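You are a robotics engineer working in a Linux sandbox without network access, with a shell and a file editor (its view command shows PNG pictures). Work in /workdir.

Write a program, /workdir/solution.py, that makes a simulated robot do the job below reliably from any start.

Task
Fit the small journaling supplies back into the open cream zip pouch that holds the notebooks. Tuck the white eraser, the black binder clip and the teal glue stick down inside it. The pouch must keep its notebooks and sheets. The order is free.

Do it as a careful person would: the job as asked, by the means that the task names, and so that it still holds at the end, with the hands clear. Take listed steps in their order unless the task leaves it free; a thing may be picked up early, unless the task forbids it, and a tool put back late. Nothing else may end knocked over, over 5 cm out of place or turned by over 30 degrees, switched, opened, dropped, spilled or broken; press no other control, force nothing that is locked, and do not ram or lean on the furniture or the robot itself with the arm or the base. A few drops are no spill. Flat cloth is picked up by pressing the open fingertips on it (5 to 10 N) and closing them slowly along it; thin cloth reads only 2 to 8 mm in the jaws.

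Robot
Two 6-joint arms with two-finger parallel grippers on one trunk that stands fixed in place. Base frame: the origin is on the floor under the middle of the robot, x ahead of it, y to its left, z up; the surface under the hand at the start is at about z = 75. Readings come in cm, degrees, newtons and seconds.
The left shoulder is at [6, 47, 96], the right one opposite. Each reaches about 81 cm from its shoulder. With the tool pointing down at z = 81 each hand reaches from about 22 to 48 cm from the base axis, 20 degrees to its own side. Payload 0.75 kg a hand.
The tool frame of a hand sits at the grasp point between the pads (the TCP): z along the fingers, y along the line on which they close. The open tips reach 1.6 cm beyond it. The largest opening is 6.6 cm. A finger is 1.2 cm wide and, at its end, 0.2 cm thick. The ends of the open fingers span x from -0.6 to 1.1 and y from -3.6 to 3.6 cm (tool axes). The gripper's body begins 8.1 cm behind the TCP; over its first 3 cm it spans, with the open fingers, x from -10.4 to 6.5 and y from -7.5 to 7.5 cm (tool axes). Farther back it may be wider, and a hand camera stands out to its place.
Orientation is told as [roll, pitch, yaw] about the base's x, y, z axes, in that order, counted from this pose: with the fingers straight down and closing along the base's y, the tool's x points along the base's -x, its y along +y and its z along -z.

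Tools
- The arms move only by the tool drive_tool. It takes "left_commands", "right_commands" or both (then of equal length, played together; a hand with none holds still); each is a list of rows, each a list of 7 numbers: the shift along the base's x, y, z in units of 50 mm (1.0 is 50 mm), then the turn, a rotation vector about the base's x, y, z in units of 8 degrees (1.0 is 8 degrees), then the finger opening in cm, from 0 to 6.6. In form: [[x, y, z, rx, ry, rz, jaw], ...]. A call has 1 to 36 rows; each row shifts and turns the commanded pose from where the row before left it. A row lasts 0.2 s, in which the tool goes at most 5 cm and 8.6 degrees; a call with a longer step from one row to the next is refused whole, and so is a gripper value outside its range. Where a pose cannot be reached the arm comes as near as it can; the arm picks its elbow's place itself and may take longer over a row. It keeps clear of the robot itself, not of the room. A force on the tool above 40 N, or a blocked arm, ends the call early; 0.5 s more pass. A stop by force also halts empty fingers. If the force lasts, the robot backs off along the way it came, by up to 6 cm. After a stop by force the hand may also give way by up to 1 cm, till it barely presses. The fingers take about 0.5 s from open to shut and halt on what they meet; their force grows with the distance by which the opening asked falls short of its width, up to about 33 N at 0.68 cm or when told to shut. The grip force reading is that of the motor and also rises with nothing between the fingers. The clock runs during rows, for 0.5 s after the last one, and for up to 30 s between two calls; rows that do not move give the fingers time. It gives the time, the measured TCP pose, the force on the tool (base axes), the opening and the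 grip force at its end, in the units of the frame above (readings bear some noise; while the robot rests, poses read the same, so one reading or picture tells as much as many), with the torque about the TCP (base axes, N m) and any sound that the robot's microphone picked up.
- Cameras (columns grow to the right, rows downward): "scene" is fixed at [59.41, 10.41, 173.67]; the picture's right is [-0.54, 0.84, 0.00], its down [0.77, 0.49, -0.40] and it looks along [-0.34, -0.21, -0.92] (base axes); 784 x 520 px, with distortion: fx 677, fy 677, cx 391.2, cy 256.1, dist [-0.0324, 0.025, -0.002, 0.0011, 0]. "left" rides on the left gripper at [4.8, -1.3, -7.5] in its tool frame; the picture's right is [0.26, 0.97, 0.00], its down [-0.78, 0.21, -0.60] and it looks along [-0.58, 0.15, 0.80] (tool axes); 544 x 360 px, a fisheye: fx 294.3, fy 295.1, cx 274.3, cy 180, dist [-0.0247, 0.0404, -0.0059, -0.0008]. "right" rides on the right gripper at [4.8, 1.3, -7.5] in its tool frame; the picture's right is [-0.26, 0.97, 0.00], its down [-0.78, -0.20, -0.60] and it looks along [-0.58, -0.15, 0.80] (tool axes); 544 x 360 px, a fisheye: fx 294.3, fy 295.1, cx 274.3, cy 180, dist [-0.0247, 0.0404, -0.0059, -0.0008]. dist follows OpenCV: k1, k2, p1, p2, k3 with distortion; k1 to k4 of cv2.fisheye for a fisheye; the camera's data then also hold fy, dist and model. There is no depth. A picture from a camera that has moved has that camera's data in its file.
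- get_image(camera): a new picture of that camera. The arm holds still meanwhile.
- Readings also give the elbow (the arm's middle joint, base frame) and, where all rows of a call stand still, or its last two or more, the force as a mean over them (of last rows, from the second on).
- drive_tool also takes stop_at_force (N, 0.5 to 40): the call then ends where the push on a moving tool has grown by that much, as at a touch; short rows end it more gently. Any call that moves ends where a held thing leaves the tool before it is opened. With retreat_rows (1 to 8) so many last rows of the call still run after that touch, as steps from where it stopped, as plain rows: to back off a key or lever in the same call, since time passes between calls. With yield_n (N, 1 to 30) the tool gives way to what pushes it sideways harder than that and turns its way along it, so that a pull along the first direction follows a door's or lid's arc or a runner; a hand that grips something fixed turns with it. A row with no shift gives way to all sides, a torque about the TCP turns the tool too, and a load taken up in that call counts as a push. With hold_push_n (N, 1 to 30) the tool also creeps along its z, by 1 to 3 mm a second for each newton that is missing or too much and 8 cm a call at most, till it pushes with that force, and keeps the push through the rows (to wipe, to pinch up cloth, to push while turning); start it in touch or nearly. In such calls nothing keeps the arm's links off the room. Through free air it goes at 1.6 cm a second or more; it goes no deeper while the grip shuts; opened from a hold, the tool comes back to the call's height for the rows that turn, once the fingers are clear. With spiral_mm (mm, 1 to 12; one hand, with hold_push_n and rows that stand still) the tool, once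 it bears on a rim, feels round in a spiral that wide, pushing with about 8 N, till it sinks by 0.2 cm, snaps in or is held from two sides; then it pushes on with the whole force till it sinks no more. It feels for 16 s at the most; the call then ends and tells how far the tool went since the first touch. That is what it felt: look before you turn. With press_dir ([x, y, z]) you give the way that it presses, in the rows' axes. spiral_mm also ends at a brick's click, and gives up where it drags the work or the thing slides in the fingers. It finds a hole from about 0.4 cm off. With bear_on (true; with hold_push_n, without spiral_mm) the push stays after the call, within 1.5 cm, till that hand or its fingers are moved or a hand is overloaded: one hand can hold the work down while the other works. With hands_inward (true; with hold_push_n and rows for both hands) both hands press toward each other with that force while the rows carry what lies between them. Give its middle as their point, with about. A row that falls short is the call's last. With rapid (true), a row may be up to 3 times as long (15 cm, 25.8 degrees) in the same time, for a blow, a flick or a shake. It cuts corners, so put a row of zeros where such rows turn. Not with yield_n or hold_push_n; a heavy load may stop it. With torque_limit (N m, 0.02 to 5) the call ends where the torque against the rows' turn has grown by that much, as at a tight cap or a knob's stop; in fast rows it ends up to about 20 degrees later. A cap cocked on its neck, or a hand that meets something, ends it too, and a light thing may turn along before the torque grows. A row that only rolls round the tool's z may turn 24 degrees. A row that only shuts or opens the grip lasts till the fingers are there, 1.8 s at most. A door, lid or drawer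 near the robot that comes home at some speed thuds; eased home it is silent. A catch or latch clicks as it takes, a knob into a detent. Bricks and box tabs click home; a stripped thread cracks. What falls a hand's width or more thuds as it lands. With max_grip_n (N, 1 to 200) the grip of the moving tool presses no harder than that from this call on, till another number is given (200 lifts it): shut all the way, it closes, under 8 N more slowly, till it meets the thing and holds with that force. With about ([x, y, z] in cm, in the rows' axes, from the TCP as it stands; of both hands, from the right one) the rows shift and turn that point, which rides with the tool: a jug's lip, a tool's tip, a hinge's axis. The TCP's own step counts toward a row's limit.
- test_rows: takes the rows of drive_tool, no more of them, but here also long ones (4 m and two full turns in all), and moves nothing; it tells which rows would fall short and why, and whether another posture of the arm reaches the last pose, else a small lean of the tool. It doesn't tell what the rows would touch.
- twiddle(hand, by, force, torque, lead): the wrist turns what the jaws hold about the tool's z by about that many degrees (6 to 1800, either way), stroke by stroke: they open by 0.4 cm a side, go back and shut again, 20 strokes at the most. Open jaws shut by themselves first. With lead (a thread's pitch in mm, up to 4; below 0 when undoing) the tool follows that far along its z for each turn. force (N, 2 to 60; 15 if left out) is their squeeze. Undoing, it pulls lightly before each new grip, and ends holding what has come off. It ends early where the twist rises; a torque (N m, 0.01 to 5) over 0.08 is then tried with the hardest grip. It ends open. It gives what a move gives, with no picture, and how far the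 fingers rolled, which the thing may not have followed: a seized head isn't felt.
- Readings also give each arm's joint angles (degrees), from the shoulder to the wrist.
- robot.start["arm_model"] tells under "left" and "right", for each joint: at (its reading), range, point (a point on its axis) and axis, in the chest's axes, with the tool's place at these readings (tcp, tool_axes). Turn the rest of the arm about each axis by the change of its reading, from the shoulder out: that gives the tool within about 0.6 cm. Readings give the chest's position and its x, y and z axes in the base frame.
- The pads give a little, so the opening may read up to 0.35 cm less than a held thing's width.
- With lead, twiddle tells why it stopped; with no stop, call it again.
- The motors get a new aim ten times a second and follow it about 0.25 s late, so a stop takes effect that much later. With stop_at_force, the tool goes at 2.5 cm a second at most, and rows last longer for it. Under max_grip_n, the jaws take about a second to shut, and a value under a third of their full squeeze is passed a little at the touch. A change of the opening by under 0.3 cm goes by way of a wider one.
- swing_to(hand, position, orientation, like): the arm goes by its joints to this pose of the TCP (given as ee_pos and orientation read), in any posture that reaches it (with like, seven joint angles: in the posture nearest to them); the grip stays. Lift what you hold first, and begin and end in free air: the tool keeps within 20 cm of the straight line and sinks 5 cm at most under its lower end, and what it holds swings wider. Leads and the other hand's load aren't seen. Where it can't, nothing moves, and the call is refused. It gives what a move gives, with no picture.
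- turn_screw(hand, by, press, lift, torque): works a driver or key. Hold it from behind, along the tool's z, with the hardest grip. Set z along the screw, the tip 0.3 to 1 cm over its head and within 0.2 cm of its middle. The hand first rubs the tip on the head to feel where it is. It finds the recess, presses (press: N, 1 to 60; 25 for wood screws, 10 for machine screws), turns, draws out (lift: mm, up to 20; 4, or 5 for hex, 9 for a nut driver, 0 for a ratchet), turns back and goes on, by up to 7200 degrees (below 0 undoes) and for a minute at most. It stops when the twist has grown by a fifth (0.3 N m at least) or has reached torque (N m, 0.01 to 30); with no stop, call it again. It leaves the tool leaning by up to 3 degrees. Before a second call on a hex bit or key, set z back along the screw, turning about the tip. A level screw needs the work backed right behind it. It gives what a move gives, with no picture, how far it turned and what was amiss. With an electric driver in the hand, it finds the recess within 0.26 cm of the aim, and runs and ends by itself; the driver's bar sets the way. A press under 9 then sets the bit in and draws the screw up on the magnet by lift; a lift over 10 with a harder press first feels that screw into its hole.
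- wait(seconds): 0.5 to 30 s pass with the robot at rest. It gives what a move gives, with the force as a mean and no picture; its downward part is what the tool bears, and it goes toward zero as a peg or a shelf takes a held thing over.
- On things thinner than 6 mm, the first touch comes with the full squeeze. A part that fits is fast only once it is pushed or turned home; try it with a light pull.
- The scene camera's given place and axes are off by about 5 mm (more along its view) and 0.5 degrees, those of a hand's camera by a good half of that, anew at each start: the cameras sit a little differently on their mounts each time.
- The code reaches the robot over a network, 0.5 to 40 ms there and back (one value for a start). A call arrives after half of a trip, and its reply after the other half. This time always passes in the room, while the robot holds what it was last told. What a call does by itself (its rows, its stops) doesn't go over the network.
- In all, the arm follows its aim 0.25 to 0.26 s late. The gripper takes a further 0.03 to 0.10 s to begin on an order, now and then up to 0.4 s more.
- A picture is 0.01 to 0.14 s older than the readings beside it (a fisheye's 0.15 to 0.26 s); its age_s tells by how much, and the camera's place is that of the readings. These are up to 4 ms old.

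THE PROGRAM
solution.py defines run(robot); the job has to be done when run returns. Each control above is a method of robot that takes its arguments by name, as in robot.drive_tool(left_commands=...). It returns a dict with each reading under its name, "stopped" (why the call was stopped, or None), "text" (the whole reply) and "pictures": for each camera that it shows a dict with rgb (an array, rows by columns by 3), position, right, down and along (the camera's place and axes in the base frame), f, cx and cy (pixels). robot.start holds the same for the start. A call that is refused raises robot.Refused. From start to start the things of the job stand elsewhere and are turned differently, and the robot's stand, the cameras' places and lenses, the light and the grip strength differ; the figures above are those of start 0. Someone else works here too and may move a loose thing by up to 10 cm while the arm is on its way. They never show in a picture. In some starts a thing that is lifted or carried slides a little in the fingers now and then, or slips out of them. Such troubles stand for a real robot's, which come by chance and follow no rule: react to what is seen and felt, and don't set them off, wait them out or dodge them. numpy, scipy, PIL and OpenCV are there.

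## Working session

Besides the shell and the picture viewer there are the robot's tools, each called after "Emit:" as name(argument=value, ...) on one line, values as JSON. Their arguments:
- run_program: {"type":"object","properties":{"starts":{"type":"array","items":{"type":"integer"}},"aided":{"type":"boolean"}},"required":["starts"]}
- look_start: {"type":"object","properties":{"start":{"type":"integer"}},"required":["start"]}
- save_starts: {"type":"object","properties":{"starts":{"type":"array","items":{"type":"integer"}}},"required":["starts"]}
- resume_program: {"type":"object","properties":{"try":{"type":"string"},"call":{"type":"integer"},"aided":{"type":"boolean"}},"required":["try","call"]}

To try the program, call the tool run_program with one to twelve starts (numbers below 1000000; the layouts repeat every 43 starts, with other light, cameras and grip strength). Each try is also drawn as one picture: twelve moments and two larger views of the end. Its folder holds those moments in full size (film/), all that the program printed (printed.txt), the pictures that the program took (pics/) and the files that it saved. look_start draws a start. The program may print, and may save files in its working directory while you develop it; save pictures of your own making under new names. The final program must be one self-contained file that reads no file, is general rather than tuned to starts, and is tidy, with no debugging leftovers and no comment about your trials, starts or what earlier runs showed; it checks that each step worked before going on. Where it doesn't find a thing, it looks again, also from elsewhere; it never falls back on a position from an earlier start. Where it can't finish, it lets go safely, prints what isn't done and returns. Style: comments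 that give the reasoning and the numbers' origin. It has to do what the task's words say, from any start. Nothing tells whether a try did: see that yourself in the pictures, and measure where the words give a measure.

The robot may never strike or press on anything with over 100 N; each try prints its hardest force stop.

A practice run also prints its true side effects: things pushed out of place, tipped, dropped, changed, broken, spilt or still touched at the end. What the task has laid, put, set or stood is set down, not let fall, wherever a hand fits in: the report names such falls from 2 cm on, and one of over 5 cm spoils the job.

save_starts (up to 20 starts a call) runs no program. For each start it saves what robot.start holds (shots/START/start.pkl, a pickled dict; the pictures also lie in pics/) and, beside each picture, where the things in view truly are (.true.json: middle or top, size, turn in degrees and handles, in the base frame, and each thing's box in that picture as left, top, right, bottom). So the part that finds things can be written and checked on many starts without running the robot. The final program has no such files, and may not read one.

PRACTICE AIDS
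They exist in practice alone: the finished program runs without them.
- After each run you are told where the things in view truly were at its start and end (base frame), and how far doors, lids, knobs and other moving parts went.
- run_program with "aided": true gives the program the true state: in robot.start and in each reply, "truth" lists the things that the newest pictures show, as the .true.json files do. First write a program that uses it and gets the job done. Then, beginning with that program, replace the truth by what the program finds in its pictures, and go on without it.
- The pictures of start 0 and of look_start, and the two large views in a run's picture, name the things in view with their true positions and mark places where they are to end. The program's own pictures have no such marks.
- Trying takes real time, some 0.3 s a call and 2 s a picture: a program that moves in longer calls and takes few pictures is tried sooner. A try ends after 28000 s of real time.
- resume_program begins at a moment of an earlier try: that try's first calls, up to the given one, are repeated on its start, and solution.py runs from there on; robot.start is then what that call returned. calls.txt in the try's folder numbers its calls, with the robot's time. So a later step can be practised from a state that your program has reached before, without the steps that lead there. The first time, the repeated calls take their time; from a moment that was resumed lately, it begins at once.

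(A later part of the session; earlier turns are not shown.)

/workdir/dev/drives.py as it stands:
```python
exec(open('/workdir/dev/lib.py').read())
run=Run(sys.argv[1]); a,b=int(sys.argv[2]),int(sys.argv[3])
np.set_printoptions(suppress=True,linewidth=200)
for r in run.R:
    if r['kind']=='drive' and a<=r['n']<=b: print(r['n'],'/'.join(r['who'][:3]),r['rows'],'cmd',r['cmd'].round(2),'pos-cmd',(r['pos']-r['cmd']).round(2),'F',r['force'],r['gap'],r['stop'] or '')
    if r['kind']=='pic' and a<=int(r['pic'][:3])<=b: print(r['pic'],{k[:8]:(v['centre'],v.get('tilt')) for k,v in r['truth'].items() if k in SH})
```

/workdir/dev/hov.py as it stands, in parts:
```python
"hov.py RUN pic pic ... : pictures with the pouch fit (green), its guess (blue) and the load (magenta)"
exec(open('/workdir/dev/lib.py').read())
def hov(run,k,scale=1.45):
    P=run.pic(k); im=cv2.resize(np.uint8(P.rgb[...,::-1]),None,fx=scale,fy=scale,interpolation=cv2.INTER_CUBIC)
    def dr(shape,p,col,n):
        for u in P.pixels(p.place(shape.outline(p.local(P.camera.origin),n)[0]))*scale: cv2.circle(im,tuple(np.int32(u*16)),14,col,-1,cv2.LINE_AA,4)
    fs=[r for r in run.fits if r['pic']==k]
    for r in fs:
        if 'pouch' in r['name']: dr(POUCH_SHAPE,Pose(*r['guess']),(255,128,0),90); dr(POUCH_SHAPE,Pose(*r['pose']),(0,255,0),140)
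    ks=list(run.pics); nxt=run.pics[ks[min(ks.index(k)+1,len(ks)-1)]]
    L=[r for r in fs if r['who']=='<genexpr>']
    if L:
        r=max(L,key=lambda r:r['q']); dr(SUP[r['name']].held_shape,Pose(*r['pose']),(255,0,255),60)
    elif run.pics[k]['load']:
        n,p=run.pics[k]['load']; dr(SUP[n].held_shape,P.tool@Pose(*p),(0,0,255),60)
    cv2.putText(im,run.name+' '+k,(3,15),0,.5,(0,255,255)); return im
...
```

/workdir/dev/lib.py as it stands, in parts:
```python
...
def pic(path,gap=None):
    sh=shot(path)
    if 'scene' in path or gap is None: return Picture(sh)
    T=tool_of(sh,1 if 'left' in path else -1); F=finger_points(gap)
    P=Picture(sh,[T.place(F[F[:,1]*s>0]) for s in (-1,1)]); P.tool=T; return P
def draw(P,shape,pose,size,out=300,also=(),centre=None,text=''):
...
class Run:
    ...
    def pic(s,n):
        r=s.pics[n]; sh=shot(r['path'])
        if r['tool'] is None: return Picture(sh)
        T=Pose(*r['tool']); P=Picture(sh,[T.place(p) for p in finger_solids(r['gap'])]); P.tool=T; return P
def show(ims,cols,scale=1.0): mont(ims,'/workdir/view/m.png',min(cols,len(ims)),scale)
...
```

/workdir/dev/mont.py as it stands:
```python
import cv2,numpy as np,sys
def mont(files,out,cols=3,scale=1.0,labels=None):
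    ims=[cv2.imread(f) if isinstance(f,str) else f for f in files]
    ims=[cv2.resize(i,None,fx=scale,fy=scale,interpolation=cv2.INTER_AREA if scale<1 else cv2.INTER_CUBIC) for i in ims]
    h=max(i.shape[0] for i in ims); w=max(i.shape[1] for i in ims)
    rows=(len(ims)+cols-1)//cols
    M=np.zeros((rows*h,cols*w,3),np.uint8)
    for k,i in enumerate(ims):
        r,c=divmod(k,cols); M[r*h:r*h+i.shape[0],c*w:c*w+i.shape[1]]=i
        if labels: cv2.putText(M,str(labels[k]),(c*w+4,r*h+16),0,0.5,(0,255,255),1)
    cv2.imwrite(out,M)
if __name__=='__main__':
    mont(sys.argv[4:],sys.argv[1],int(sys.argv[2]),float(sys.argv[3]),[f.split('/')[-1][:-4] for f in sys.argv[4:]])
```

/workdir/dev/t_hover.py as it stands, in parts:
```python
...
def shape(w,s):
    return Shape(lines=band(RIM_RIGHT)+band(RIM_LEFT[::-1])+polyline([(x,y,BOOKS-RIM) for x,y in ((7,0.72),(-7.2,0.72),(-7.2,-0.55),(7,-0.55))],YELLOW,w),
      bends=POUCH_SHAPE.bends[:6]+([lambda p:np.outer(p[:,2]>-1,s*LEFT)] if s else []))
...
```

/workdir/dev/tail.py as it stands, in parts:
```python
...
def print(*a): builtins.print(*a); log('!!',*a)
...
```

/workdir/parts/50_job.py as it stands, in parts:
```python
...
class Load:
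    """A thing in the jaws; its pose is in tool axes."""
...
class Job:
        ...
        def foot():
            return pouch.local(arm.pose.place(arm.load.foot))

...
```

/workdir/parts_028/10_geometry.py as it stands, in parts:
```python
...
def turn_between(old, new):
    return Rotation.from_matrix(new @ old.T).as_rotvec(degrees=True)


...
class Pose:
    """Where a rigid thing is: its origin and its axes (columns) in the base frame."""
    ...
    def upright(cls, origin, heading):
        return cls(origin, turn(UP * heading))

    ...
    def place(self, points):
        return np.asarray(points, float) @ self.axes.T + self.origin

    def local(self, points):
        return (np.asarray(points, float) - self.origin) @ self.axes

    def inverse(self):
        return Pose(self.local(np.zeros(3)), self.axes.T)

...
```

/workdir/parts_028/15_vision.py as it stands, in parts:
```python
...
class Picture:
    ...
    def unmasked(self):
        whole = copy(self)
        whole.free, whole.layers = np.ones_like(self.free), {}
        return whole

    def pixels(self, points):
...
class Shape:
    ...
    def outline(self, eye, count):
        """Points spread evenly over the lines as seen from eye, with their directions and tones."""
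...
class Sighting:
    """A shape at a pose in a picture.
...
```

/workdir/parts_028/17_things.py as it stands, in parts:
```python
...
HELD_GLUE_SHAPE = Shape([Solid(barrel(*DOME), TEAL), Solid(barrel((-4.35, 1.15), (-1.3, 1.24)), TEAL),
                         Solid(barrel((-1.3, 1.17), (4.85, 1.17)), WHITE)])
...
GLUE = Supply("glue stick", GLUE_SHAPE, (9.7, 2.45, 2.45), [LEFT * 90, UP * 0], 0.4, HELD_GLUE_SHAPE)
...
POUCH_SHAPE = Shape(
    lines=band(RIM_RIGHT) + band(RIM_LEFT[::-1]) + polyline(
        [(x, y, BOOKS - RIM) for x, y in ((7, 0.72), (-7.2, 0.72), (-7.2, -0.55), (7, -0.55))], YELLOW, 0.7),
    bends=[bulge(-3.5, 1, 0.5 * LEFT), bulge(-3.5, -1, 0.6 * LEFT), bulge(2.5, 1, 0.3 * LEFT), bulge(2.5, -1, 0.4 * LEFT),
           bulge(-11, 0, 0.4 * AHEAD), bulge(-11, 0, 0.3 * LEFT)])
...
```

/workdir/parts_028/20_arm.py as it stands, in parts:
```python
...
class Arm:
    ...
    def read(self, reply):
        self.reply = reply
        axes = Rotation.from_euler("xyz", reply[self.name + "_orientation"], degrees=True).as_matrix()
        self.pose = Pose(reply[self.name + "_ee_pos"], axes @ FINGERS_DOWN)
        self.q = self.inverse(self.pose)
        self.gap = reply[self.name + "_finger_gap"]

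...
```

View /workdir/view/m.png

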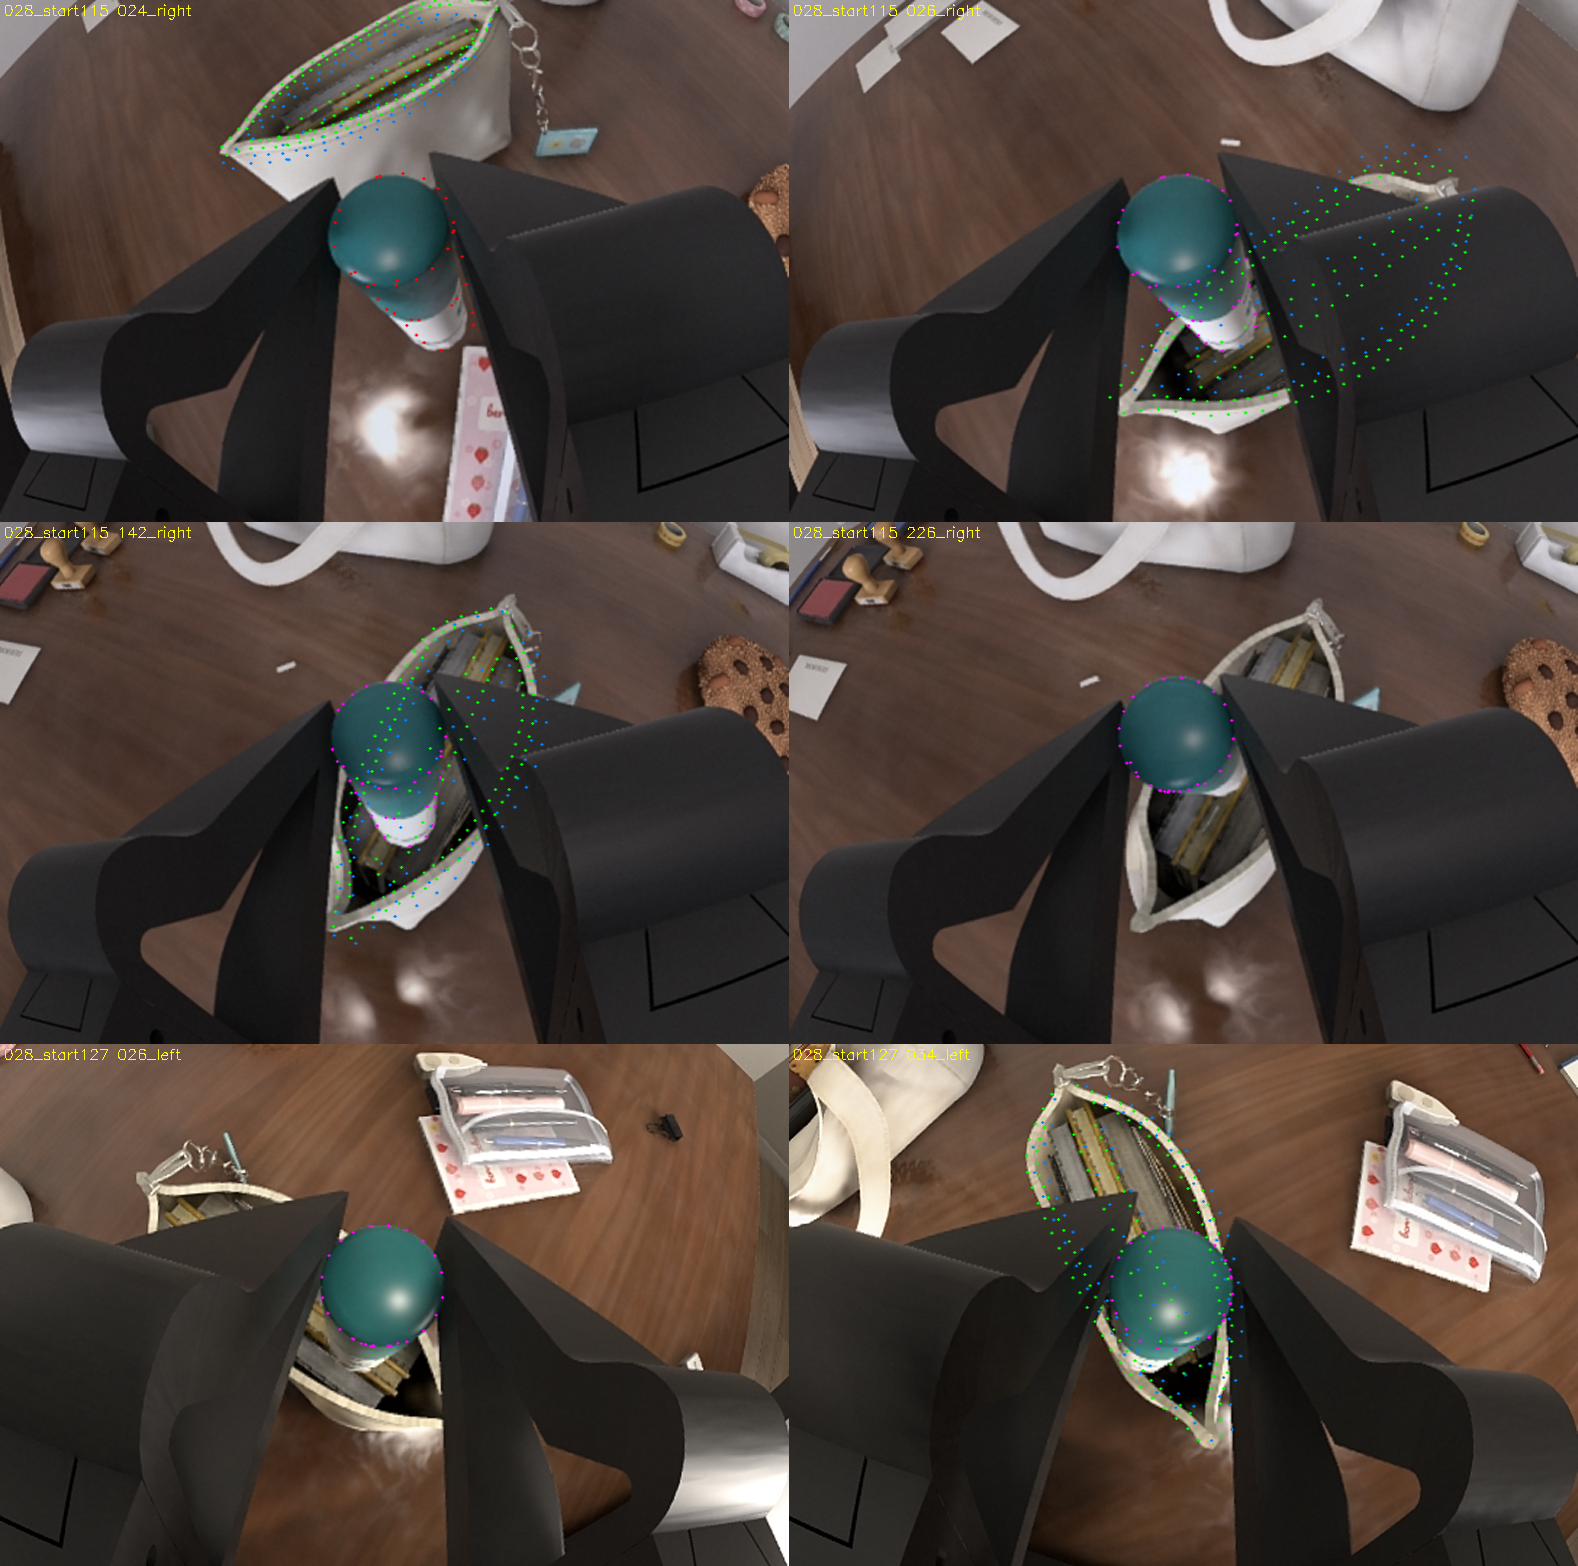

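```bash
cd /workdir && cat > /tmp/v.py <<'E'
exec(open('/workdir/dev/lib.py').read())
ims=[]
for name,ks in (('028_start115',[26]),('026_start29',[25,211]),('028_start127',[22,24,32])):
    run=Run(name)
    for n in ks:
        k=[k for k in run.pics if int(k[:3])==n][0]; P=run.pic(k); s=3.4; x0,y0=(195,105) if 'right' in k else (170,95)
        im=cv2.resize(np.uint8(P.rgb[y0:y0+200,x0:x0+170,::-1]),None,fx=s,fy=s,interpolation=cv2.INTER_CUBIC)
        if '127' not in name:
            f=[r for r in run.fits if r['pic']==k and 'pouch' in r['name']][0]; p=Pose(*f['pose'])
            for u in (P.pixels(p.place(POUCH_SHAPE.outline(p.local(P.camera.origin),400)[0]))-[x0,y0]+.5)*s-.5: cv2.circle(im,tuple(np.int32(u*16)),14,(0,255,0),-1,cv2.LINE_AA,4)
            print(name,k,'pouch tilt',turn_between(Pose.upright([0,0,0],p.heading).axes,p.axes).round(1),p.origin.round(1),round(p.heading))
        cv2.putText(im,name+' '+k,(3,15),0,.5,(0,255,255)); ims.append(im)
show(ims,3)
run=Run('028_start127')
for k in ('026_left','034_left'):
    T=Pose(*run.pics[k]['tool']); P=run.pic(k).unmasked(); out=[]
    for r in run.fits:
        if r['pic']==k and r['who']=='<genexpr>':
            L=Load(GLUE,T.inverse()@Pose(*r['pose'])); s=Sighting(P,HELD_GLUE_SHAPE,Pose(*r['pose']),np.zeros(0)); out.append((round((s.quality-.28)*s.length),round(s.quality,2),round(L.tilt),round(L.lean),L.foot.round(1).tolist()))
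    print(k,*sorted(out)[::-1][:9],sep='\n')
E
python /tmp/v.py
```

```text
028_start115 026_right pouch tilt [ 2.6  1.  -0. ] [67.5 -6.7 90.2] -12
026_start29 025_right pouch tilt [ 0.4  2.5 -0. ] [67.8 -6.3 88.4] -8
026_start29 211_right pouch tilt [ 3.3  2.  -0.1] [67.3 -6.9 88.3] -12
026_left
(2, np.float64(0.63), 42, 6, [-5.8, 0.6, 6.4])
(2, np.float64(0.63), 39, 0, [-5.5, -0.4, 6.7])
(2, np.float64(0.62), 42, 10, [-5.7, 1.2, 6.4])
(2, np.float64(0.62), 42, 7, [-5.8, 0.7, 6.4])
(2, np.float64(0.62), 41, 3, [-5.8, 0.1, 6.5])
(2, np.float64(0.61), 39, -1, [-5.4, -0.6, 6.8])
(2, np.float64(0.61), 38, -1, [-5.4, -0.6, 6.9])
(2, np.float64(0.6), 42, 9, [-5.7, 1.1, 6.4])
(2, np.float64(0.58), 37, -3, [-5.3, -0.9, 7.0])
034_left
(2, np.float64(0.6), 31, 15, [-4.4, 2.0, 7.1])
(2, np.float64(0.58), 34, 15, [-4.7, 2.1, 6.9])
(2, np.float64(0.58), 32, 15, [-4.5, 2.1, 7.1])
(2, np.float64(0.57), 33, 15, [-4.6, 2.1, 7.0])
(2, np.float64(0.57), 33, 3, [-4.7, 0.1, 7.3])
(2, np.float64(0.57), 31, 10, [-4.4, 1.3, 7.4])
(2, np.float64(0.57), 31, 6, [-4.5, 0.7, 7.4])
(2, np.float64(0.54), 41, 11, [-5.7, 1.4, 6.3])
(2, np.float64(0.54), 41, 2, [-5.8, -0.0, 6.6])
```

View /workdir/view/m.png

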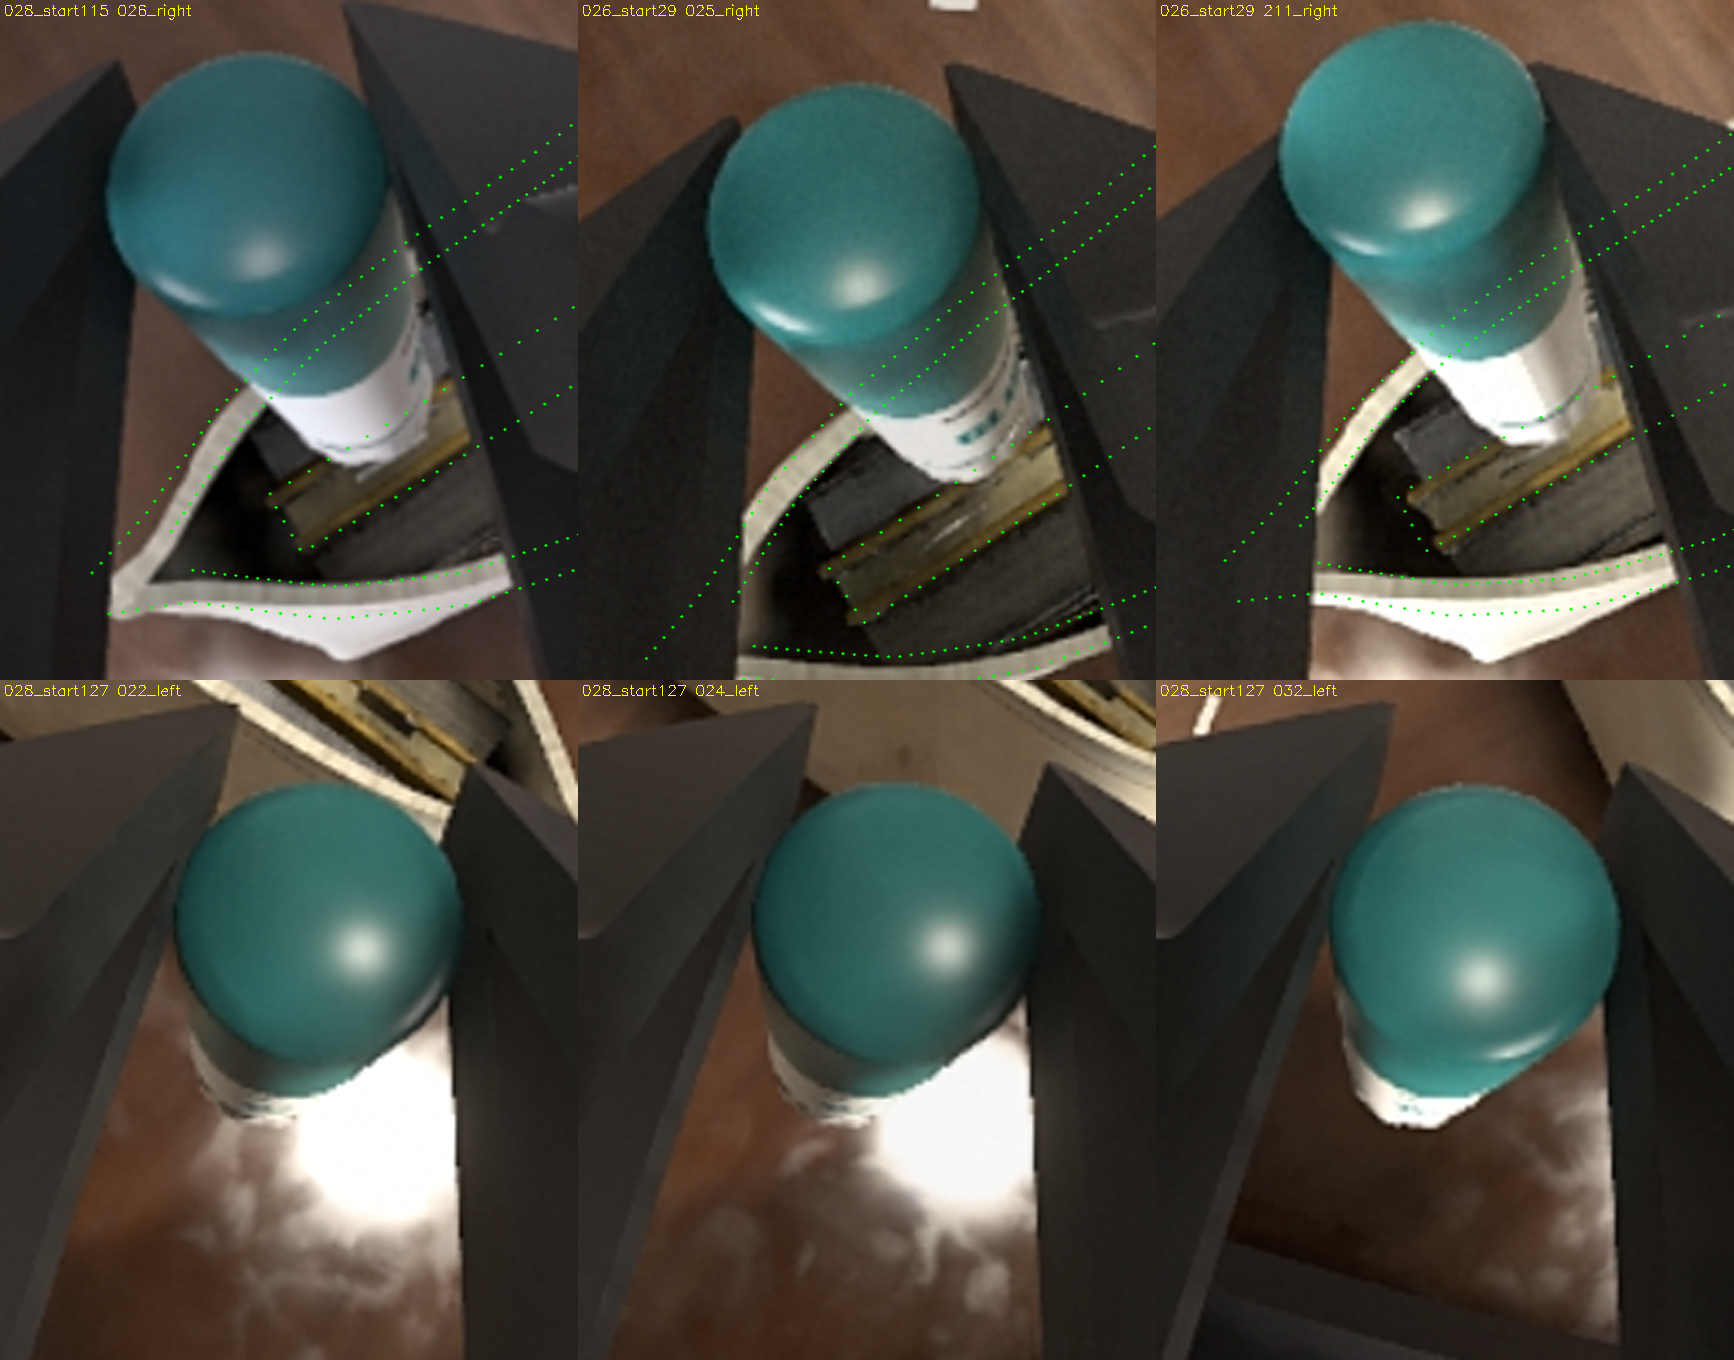

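```bash
cd /workdir && grep -v "cand\|sharpened\|take gl" runs/028_start115/log.txt | sed -E 's/believed centre\[[^]]*\] //; s/ +/ /g' | tail -n +91 | head -90| cut -c1-130; for r in runs/02[678]_*; do awk -v r=${r#runs/} '/^==/{on=($2=="glue")} on&&/taken/{printf "\n%s %s",r,$0} on&&/check_load/{sub(/.*check_load/,""); printf " >%s",$0}' $r/log.txt; done | sed -E 's/ +/ /g; s/\[ /[/g; s/foot//g' | grep ">"
```

```text
 235_right check_load foot[-5.3 -0.1 7.2] tilt40 lean0
 235_right sight_pouch ca q0.46 r0.00 v0.37 d[-1.3 -0.9 -0.9] w[ 0. 0. -0.]
tuck right q[ 33. 48. 40. 13. 46. 162.] tilt40 foot[-5.3 -0.1 7.2]
 foot[-3.5 0.9 90. ] | 
 foot[-6.4 0.2 88.3] | 
 sink True
 foot[-6.3 0.3 87.2] | 
 foot[-8.2 0.2 86.4] | 
 sink True
 foot[-8.4 0. 85. ] | 
 sink True
 foot[-7.7 0.2 79.1] | 
 gone True 1.43
 274_scene find_pouch ca q0.40 r0.00 v1.00 d[ 0.4 -0.5 0.2] w[ 0. -0. -1.]
!! glue stick: its cap does not show in the pouch
== glue stick t=378.1
 276_scene find_pouch ca q0.41 r0.00 v1.00 d[ 0.1 -0. 0. ] w[-0. -0. 0.]
 located [56.5 3.1 76.2] -81
 plan_move True 0.6 s
take left hd-67 tilt30 open6.3 cost9.8 comfort17 q[ 35. 60. 52. 22. 44. -45.]
 sink False
 taken gap 2.36 foot[-5.5 -0. 4. ] tilt61
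set_down [34. 16. 77.]
 sink False
== eraser t=437.1
 311_scene find_pouch ca q0.41 r0.00 v1.00 d[0. 0. 0.] w[0. 0. 0.]
 located [ 33.8 -11.9 75.6] -112
take right hd82 tilt38 open6.0 cost7.0 comfort28 q[ 39. 28. 125. 98. 25. -134.]
 317_right take er q0.63 r0.66 v1.00 d[0.5 1.2 1. ] w[-2. 1. -2.]
 319_right take er q0.58 r0.56 v1.00 d[-0.1 0.3 -0.1] w[-0. 1. -0.]
 321_right take er q0.49 r0.32 v1.00 d[-0.1 0.1 -0.1] w[-0. 1. -0.]
 sink False
 taken gap 2.08 foot[-3.3 -0. 4.2] tilt53
 332_right sight_pouch ca q0.60 r0.00 v0.65 d[ 1.8 -0.6 0.5] w[ 0. 1. -2.]
 334_right sight_pouch ca q0.45 r0.00 v1.00 d[0.7 0.3 0.2] w[ 1. -0. -0.]
 336_right check_load foot[-3.6 -0.1 4.5] tilt52 lean0
 336_right sight_pouch ca q0.28 r0.00 v0.21 d[-0.5 -1. -1.1] w[-0. 0. 1.]
tuck right q[30. 46. 62. 55. 23. 96.] tilt52 foot[-3.6 -0.1 4.5]
 foot[-4.2 1.7 88.7] | 
 foot[ 2.2 -0.3 88.2] | 
 sink False
 foot[ 2.3 -0.4 87.1] | 
 hop
 foot[ 2.2 -0.4 87.7] | 
 foot[ 1.8 -3.7 87.3] | 
 sink True
 foot[ 1.7 -4. 85.7] | 
 sink True
 foot[ 1.6 -3.8 83. ] | 
 gone True 1.21
 confirm eraser t=528.8
 384_scene find_pouch ca q0.12 r0.00 v1.00 d[-0.4 -0.1 -0.2] w[0. 0. 1.]
 387_right find_pouch ca q-0.02 r0.00 v0.28 d[ 0.3 -0.4 0.1] w[-0. 0. -0.]
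 390_right find_pouch ca q0.00 r0.00 v0.00 d[-0. -0. -0.] w[0. 0. 0.]
 394_left find_pouch ca q0.00 r0.00 v0.00 d[ 0. 0. -0.] w[0. 0. 0.]
 398_right find_pouch ca q0.00 r0.00 v0.00 d[-0. -0. -0.] w[0. 0. 0.]
 402_left find_pouch ca q0.00 r0.00 v0.00 d[ 0. 0. -0.] w[0. 0. 0.]
!! eraser: the pouch is not to be seen
== eraser t=589.8
 404_scene find_pouch ca q0.11 r0.00 v1.00 d[-0.6 -0.1 -0.2] w[ 0. -0. 0.]
 407_right find_pouch ca q0.03 r0.00 v0.48 d[0.2 0. 0.3] w[ 0. -0. -1.]
 410_right find_pouch ca q0.01 r0.00 v0.99 d[ 0.5 -0.1 0.4] w[-0. 0. 0.]
 414_left find_pouch ca q0.00 r0.00 v0.00 d[ 0. 0. -0.] w[0. 0. 0.]
 418_right find_pouch ca q0.00 r0.00 v0.00 d[-0. 0. -0.] w[0. 0. 0.]
 422_left find_pouch ca q0.07 r0.00 v0.19 d[ 0.2 -0. 0.3] w[ 0. 0. -0.]
!! eraser: the pouch is not to be seen
!! Not in the pouch: glue stick, eraser, binder clip.
cpu 98
026_start21 taken gap 2.31 [-6.5 -0. 5.7] tilt49 > [-6.5 0.1 5.7] tilt50 lean0
026_start25 taken gap 2.31 [-6.6 -0. 5.6] tilt50 > [-6.5 0.1 6. ] tilt47 lean-0
026_start29 taken gap 2.23 [-7.7 0. 4.6] tilt58 > [-7.6 0.1 4.5] tilt59 lean1
026_start29 taken gap 2.36 [-7.3 0. 5.1] tilt58 > [-7.1 0. 5.1] tilt58 lean0
026_start30 taken gap 2.33 [-7.2 0. 4.6] tilt58 > [-7.3 -0.2 4.8] tilt57 lean-1
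026_start32 taken gap 2.3 [-7.4 -0. 4.4] tilt58 > [-7.2 -0.3 4.4] tilt58 lean-3
026_start33 taken gap 2.33 [-6.4 0. 5.5] tilt50 > [-6.3 0. 5.5] tilt50 lean-1
026_start36 taken gap 2.08 [-6.7 -0. 5.5] tilt50 > [-6.7 0. 5.5] tilt50 lean1
026_start38 taken gap 2.03 [-7.4 -0. 4.3] tilt58 > [-7.4 -0.2 4.2] tilt58 lean-0
027_start34 taken gap 2.21 [-6.7 0. 5.4] tilt50 > [-6.7 -0.2 5.5] tilt50 lean-1
027_start37 taken gap 2.13 [-7.4 -0. 4.5] tilt58 > [-7.5 -0.1 4.6] tilt59 lean-1
027_start39 taken gap 2.13 [-7.5 0. 4.4] tilt58 > [-7.5 0.1 4.4] tilt58 lean2
027_start40 taken gap 2.1 [-6.9 0. 5.5] tilt50 > [-6.9 0.2 5.3] tilt51 lean-0 > [-7. 0.2 5.3] tilt50 lean-0
027_start44 taken gap 2.28 [-6.5 -0. 5.6] tilt50 > [-6.5 0.2 5.6] tilt50 lean0
027_start48 taken gap 2.23 [-6.6 -0. 5.5] tilt50 > [-6.4 0. 5.6] tilt50 lean-2
027_start69 taken gap 2.16 [-6.7 -0. 5.4] tilt50 > [-6.6 0.1 5.5] tilt50 lean1
027_start71 taken gap 2.23 [-6.7 -0. 5.7] tilt50 > [-6.7 -0.1 5.7] tilt50 lean1
028_start100 taken gap 2.14 [-6.8 -0. 5.4] tilt50 > [-6.7 0.4 5.5] tilt50 lean-0
028_start103 taken gap 2.38 [-6.7 -0. 5.9] tilt53 > [-6.5 -0.2 6.1] tilt53 lean0
028_start109 taken gap 2.18 [-7. -0. 5.6] tilt50 > [-7. -0.3 5.6] tilt50 lean-2
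028_start115 taken gap 2.26 [-7.2 -0. 4.6] tilt58 > [-7.2 -0.3 4.6] tilt58 lean-1
028_start115 taken gap 2.45 [-6.8 0. 5.9] tilt53 > [-6.6 -1.5 5.8] tilt52 lean-9 > [-6.6 -1.5 5.9] tilt52 lean-9 > [-6.6 -1. 5.9] tilt52 lean-6 > [-5.3 -0.1 7.3] tilt40 lean0 > [-5.3 -0.1 7.2] tilt40 lean0
028_start121 taken gap 2.32 [-6.6 0. 5.7] tilt50 > [-6.6 0.1 5.6] tilt50 lean0
028_start127 taken gap 2.21 [-6.7 0. 5.4] tilt50 > [-5.7 1.2 6.4] tilt42 lean10 > [-4.5 2.1 7.1] tilt32 lean15
028_start127 taken gap 2.32 [-6.8 -0. 5.7] tilt52 > [-5.8 -0.2 6.7] tilt46 lean1
028_start128 taken gap 2.33 [-6.5 0. 5.7] tilt50 > [-6.4 0.1 5.8] tilt50 lean1
028_start87 taken gap 2.07 [-7.5 0. 4.4] tilt59 > [-7.5 0.3 4.3] tilt59 lean0
028_start88 taken gap 1.99 [-7.6 -0. 4.4] tilt59 > [-8.5 0. 4.8] tilt59 lean-0
028_start90 taken gap 2.16 [-6.7 -0. 5.4] tilt50 > [-6.9 0.1 5.3] tilt50 lean2
028_start94 taken gap 2.12 [-7.4 -0. 4.4] tilt58 > [-7.6 0.2 4.5] tilt58 lean-1
028_start98 taken gap 2.26 [-6.7 -0. 5.5] tilt50 > [-6.5 0.1 5.6] tilt49 lean-0
```

```bash
cd /workdir && python dev/drives.py 028_start115 336 382 | cut -c1-120; python dev/hov.py 028_start115 332 334 336; python - <<'E'
exec(open('/workdir/dev/lib.py').read())
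run=Run('028_start115'); im=cv2.imread('/workdir/view/m.png')
ims=[]
for k in ('003_scene','064_scene','274_scene','311_scene'):
    k=k if k in run.pics else list(run.pics)[0]
    P=run.pic(k); f=[r for r in run.fits if r['pic']==k and 'pouch' in r['name']]
    p=Pose(*f[0]['pose']) if f else Pose(*run.pics['064_scene']['pouch'])
    ims.append(draw(P,POUCH_SHAPE,p,28,out=260,text=k))
h,w=im.shape[:2]; t=np.vstack([np.hstack(ims[:2]),np.hstack(ims[2:])]); im[h//2:h//2+520,w//2:w//2+520]=t; cv2.imwrite('/workdir/view/m.png',im)
E
```

```text
336_right {}
337 follow/line/g 4 cmd [65.43 -7.06 93.94] pos-cmd [-0.41 -0.23 -0.66] F [-24.5 -10.6   1.7] 2.08 
338 follow/line/g 4 cmd [66.35 -7.33 94.14] pos-cmd [-0.36 -0.19 -0.72] F [-24.7 -10.8   2.7] 2.08 
339 follow/line/g 4 cmd [67.16 -7.89 94.04] pos-cmd [-0.41 -0.22 -0.71] F [-22.4  -9.2   2.3] 2.08 
340 follow/line/g 4 cmd [68.06 -8.28 93.99] pos-cmd [-0.54 -0.25 -0.76] F [-25.9 -11.3   1.2] 2.08 
341 follow/line/g 4 cmd [69.04 -8.69 93.97] pos-cmd [-0.36 -0.31 -0.84] F [-28.9 -11.3   1. ] 2.08 
342 follow/line/g 3 cmd [69.71 -9.07 93.98] pos-cmd [-0.41 -0.27 -0.92] F [-29.3 -12.    0.8] 2.08 
343 follow/line/g 4 cmd [70.62 -9.56 93.98] pos-cmd [-0.43 -0.25 -0.85] F [-32.  -12.    1.9] 2.08 
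344 follow/bob/g 1 cmd [70.61 -9.57 93.78] pos-cmd [-0.38 -0.25 -0.79] F [-13.   -3.9   2.3] 2.08 
345 follow/bob/g 1 cmd [70.6  -9.57 93.58] pos-cmd [-0.37 -0.22 -0.55] F [-2.5 -1.1  3.5] 2.08 
346 follow/bob/g 1 cmd [70.59 -9.58 93.38] pos-cmd [-0.31 -0.2  -0.36] F [-1.5 -0.8  5.1] 2.08 
347 follow/bob/g 1 cmd [70.57 -9.58 93.18] pos-cmd [-0.25 -0.27 -0.27] F [ 0.7 -0.2  3.5] 2.08 
348 follow/bob/g 1 cmd [70.56 -9.59 92.98] pos-cmd [-0.23 -0.27 -0.11] F [5.8 1.8 4.8] 2.08 
349 follow/bob/g 1 cmd [70.55 -9.59 92.79] pos-cmd [-0.22 -0.32 -0.16] F [-5.3 -1.5  3.3] 2.08 
350 follow/bob/g 1 cmd [70.53 -9.6  92.59] pos-cmd [-0.24 -0.3  -0.56] F [-27.6  -9.7   1.3] 2.08 
351 follow/bob/g 1 cmd [70.52 -9.61 92.39] pos-cmd [-0.24 -0.25 -0.35] F [-9.6 -2.9  4.9] 2.08 
352 follow/bob/g 1 cmd [70.51 -9.61 92.19] pos-cmd [-0.2  -0.24 -0.17] F [-30.2 -11.6   4.4] 2.08 
353 follow/bob/g 1 cmd [70.49 -9.62 91.99] pos-cmd [-0.15 -0.22  0.04] F [-30.  -10.3   4.9] 2.08 
354 follow/bob/g 1 cmd [70.49 -9.62 92.88] pos-cmd [-0.17 -0.3  -0.85] F [-20.8  -7.7   1.9] 2.08 
355 follow/bob/g 4 cmd [70.54 -9.6  96.42] pos-cmd [-0.2  -0.25 -3.82] F [-2.7 -1.2 -6.5] 2.08 
356 follow/line/g 4 cmd [ 70.32 -10.61  95.91] pos-cmd [-0.22 -0.1  -3.73] F [32.3 13.4 -4.8] 2.08 
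357 follow/line/g 4 cmd [ 69.97 -11.4   96.02] pos-cmd [-0.18 -0.11 -3.53] F [29.9 13.4 -7. ] 2.08 
358 follow/line/g 4 cmd [ 69.64 -12.21  95.68] pos-cmd [-0.33 -0.01 -3.37] F [30.7 11.4 -4.7] 2.08 
359 follow/line/g 4 cmd [ 69.5  -13.13  95.39] pos-cmd [-0.28  0.06 -3.21] F [28.8 10.8 -5.1] 2.08 
360 follow/bob/g 1 cmd [ 69.47 -13.14  92.27] pos-cmd [-0.29  0.01 -0.22] F [8.4 3.7 4.3] 2.08 
361 follow/bob/g 1 cmd [ 69.45 -13.15  92.07] pos-cmd [-0.26 -0.01 -0.14] F [0.7 1.3 3.7] 2.08 
362 follow/bob/g 1 cmd [ 69.44 -13.15  91.88] pos-cmd [-0.26  0.    0.04] F [5.8 2.7 4.6] 2.08 
363 follow/bob/g 1 cmd [ 69.42 -13.16  91.69] pos-cmd [-0.21 -0.02  0.19] F [6.7 2.6 5.7] 2.08 
364 follow/bob/g 1 cmd [ 69.41 -13.17  91.49] pos-cmd [-0.28 -0.04 -0.01] F [-3.6  0.4  4.1] 2.08 
365 follow/bob/g 1 cmd [ 69.39 -13.17  91.3 ] pos-cmd [-0.25 -0.1  -0.06] F [-2.   1.1  4.9] 2.08 
366 follow/bob/g 1 cmd [ 69.37 -13.18  91.11] pos-cmd [-0.23 -0.08  0.04] F [5.4 1.5 4.4] 2.08 
367 follow/bob/g 1 cmd [ 69.35 -13.19  90.92] pos-cmd [-0.21 -0.09  0.03] F [4.8 1.1 4.5] 2.08 
368 follow/bob/g 1 cmd [ 69.34 -13.19  90.72] pos-cmd [-0.2  -0.17 -0.03] F [-2.7 -0.5  4.3] 2.08 
369 follow/bob/g 1 cmd [ 69.34 -13.19  90.72] pos-cmd [-0.22 -0.16 -0.1 ] F [-3.5  1.   4.7] 2.08 
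370 follow/line/g 1 cmd [ 69.34 -13.17  90.34] pos-cmd [-0.24 -0.12  0.12] F [3.4 1.1 5.2] 2.08 
371 follow/line/g 1 cmd [ 69.34 -13.14  89.95] pos-cmd [-0.26 -0.14  0.11] F [5.8 2.2 5.4] 2.08 
372 follow/line/g 1 cmd [ 69.33 -13.12  89.56] pos-cmd [-0.25 -0.16  0.05] F [6.6 2.5 4.8] 2.08 
373 follow/line/g 1 cmd [ 69.33 -13.09  89.17] pos-cmd [-0.32 -0.07  0.14] F [5.7 1.9 5.4] 2.08 
374 follow/line/g 1 cmd [ 69.33 -13.07  88.79] pos-cmd [-0.27 -0.08  0.27] F [5.7 2.4 4.8] 2.08 
375 follow/line/g 1 cmd [ 69.33 -13.04  88.4 ] pos-cmd [-0.29 -0.14  0.19] F [5.9 2.  5.6] 2.08 
376 follow/line/g 1 cmd [ 69.33 -13.02  88.01] pos-cmd [-0.28 -0.19 -0.08] F [-5.8 -2.1  6.3] 2.08 
377 follow/line/g 1 cmd [ 69.33 -13.02  88.01] pos-cmd [-0.28 -0.19 -0.09] F [-2.1 -1.7  5. ] 2.08 
378 <genexpr>/set_jaws/sinks 1 cmd [ 69.33 -13.02  88.01] pos-cmd [-0.13 -0.29 -0.05] F [-2.7 -0.2  4.2] 3.22 
379 <genexpr>/set_jaws/sinks 1 cmd [ 69.33 -13.02  88.01] pos-cmd [-0.14 -0.3  -0.09] F [-2.6 -1.3  4. ] 1.21 
380 <genexpr>/set_jaws/let_go 1 cmd [ 69.33 -13.02  88.01] pos-cmd [-0.16 -0.34 -0.13] F [-2.3 -1.1  4.6] 2.11 
381 follow/line/g 9 cmd [ 67.74 -15.27  97.24] pos-cmd [-0.12 -0.17 -3.08] F [19.6  7.3 -5.7] 2.11 
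382 follow/line/g 2 cmd [ 67.91 -15.21  98.98] pos-cmd [-0.2  -0.19 -3.63] F [-4.3  0.3 -8.5] 6.6 
```

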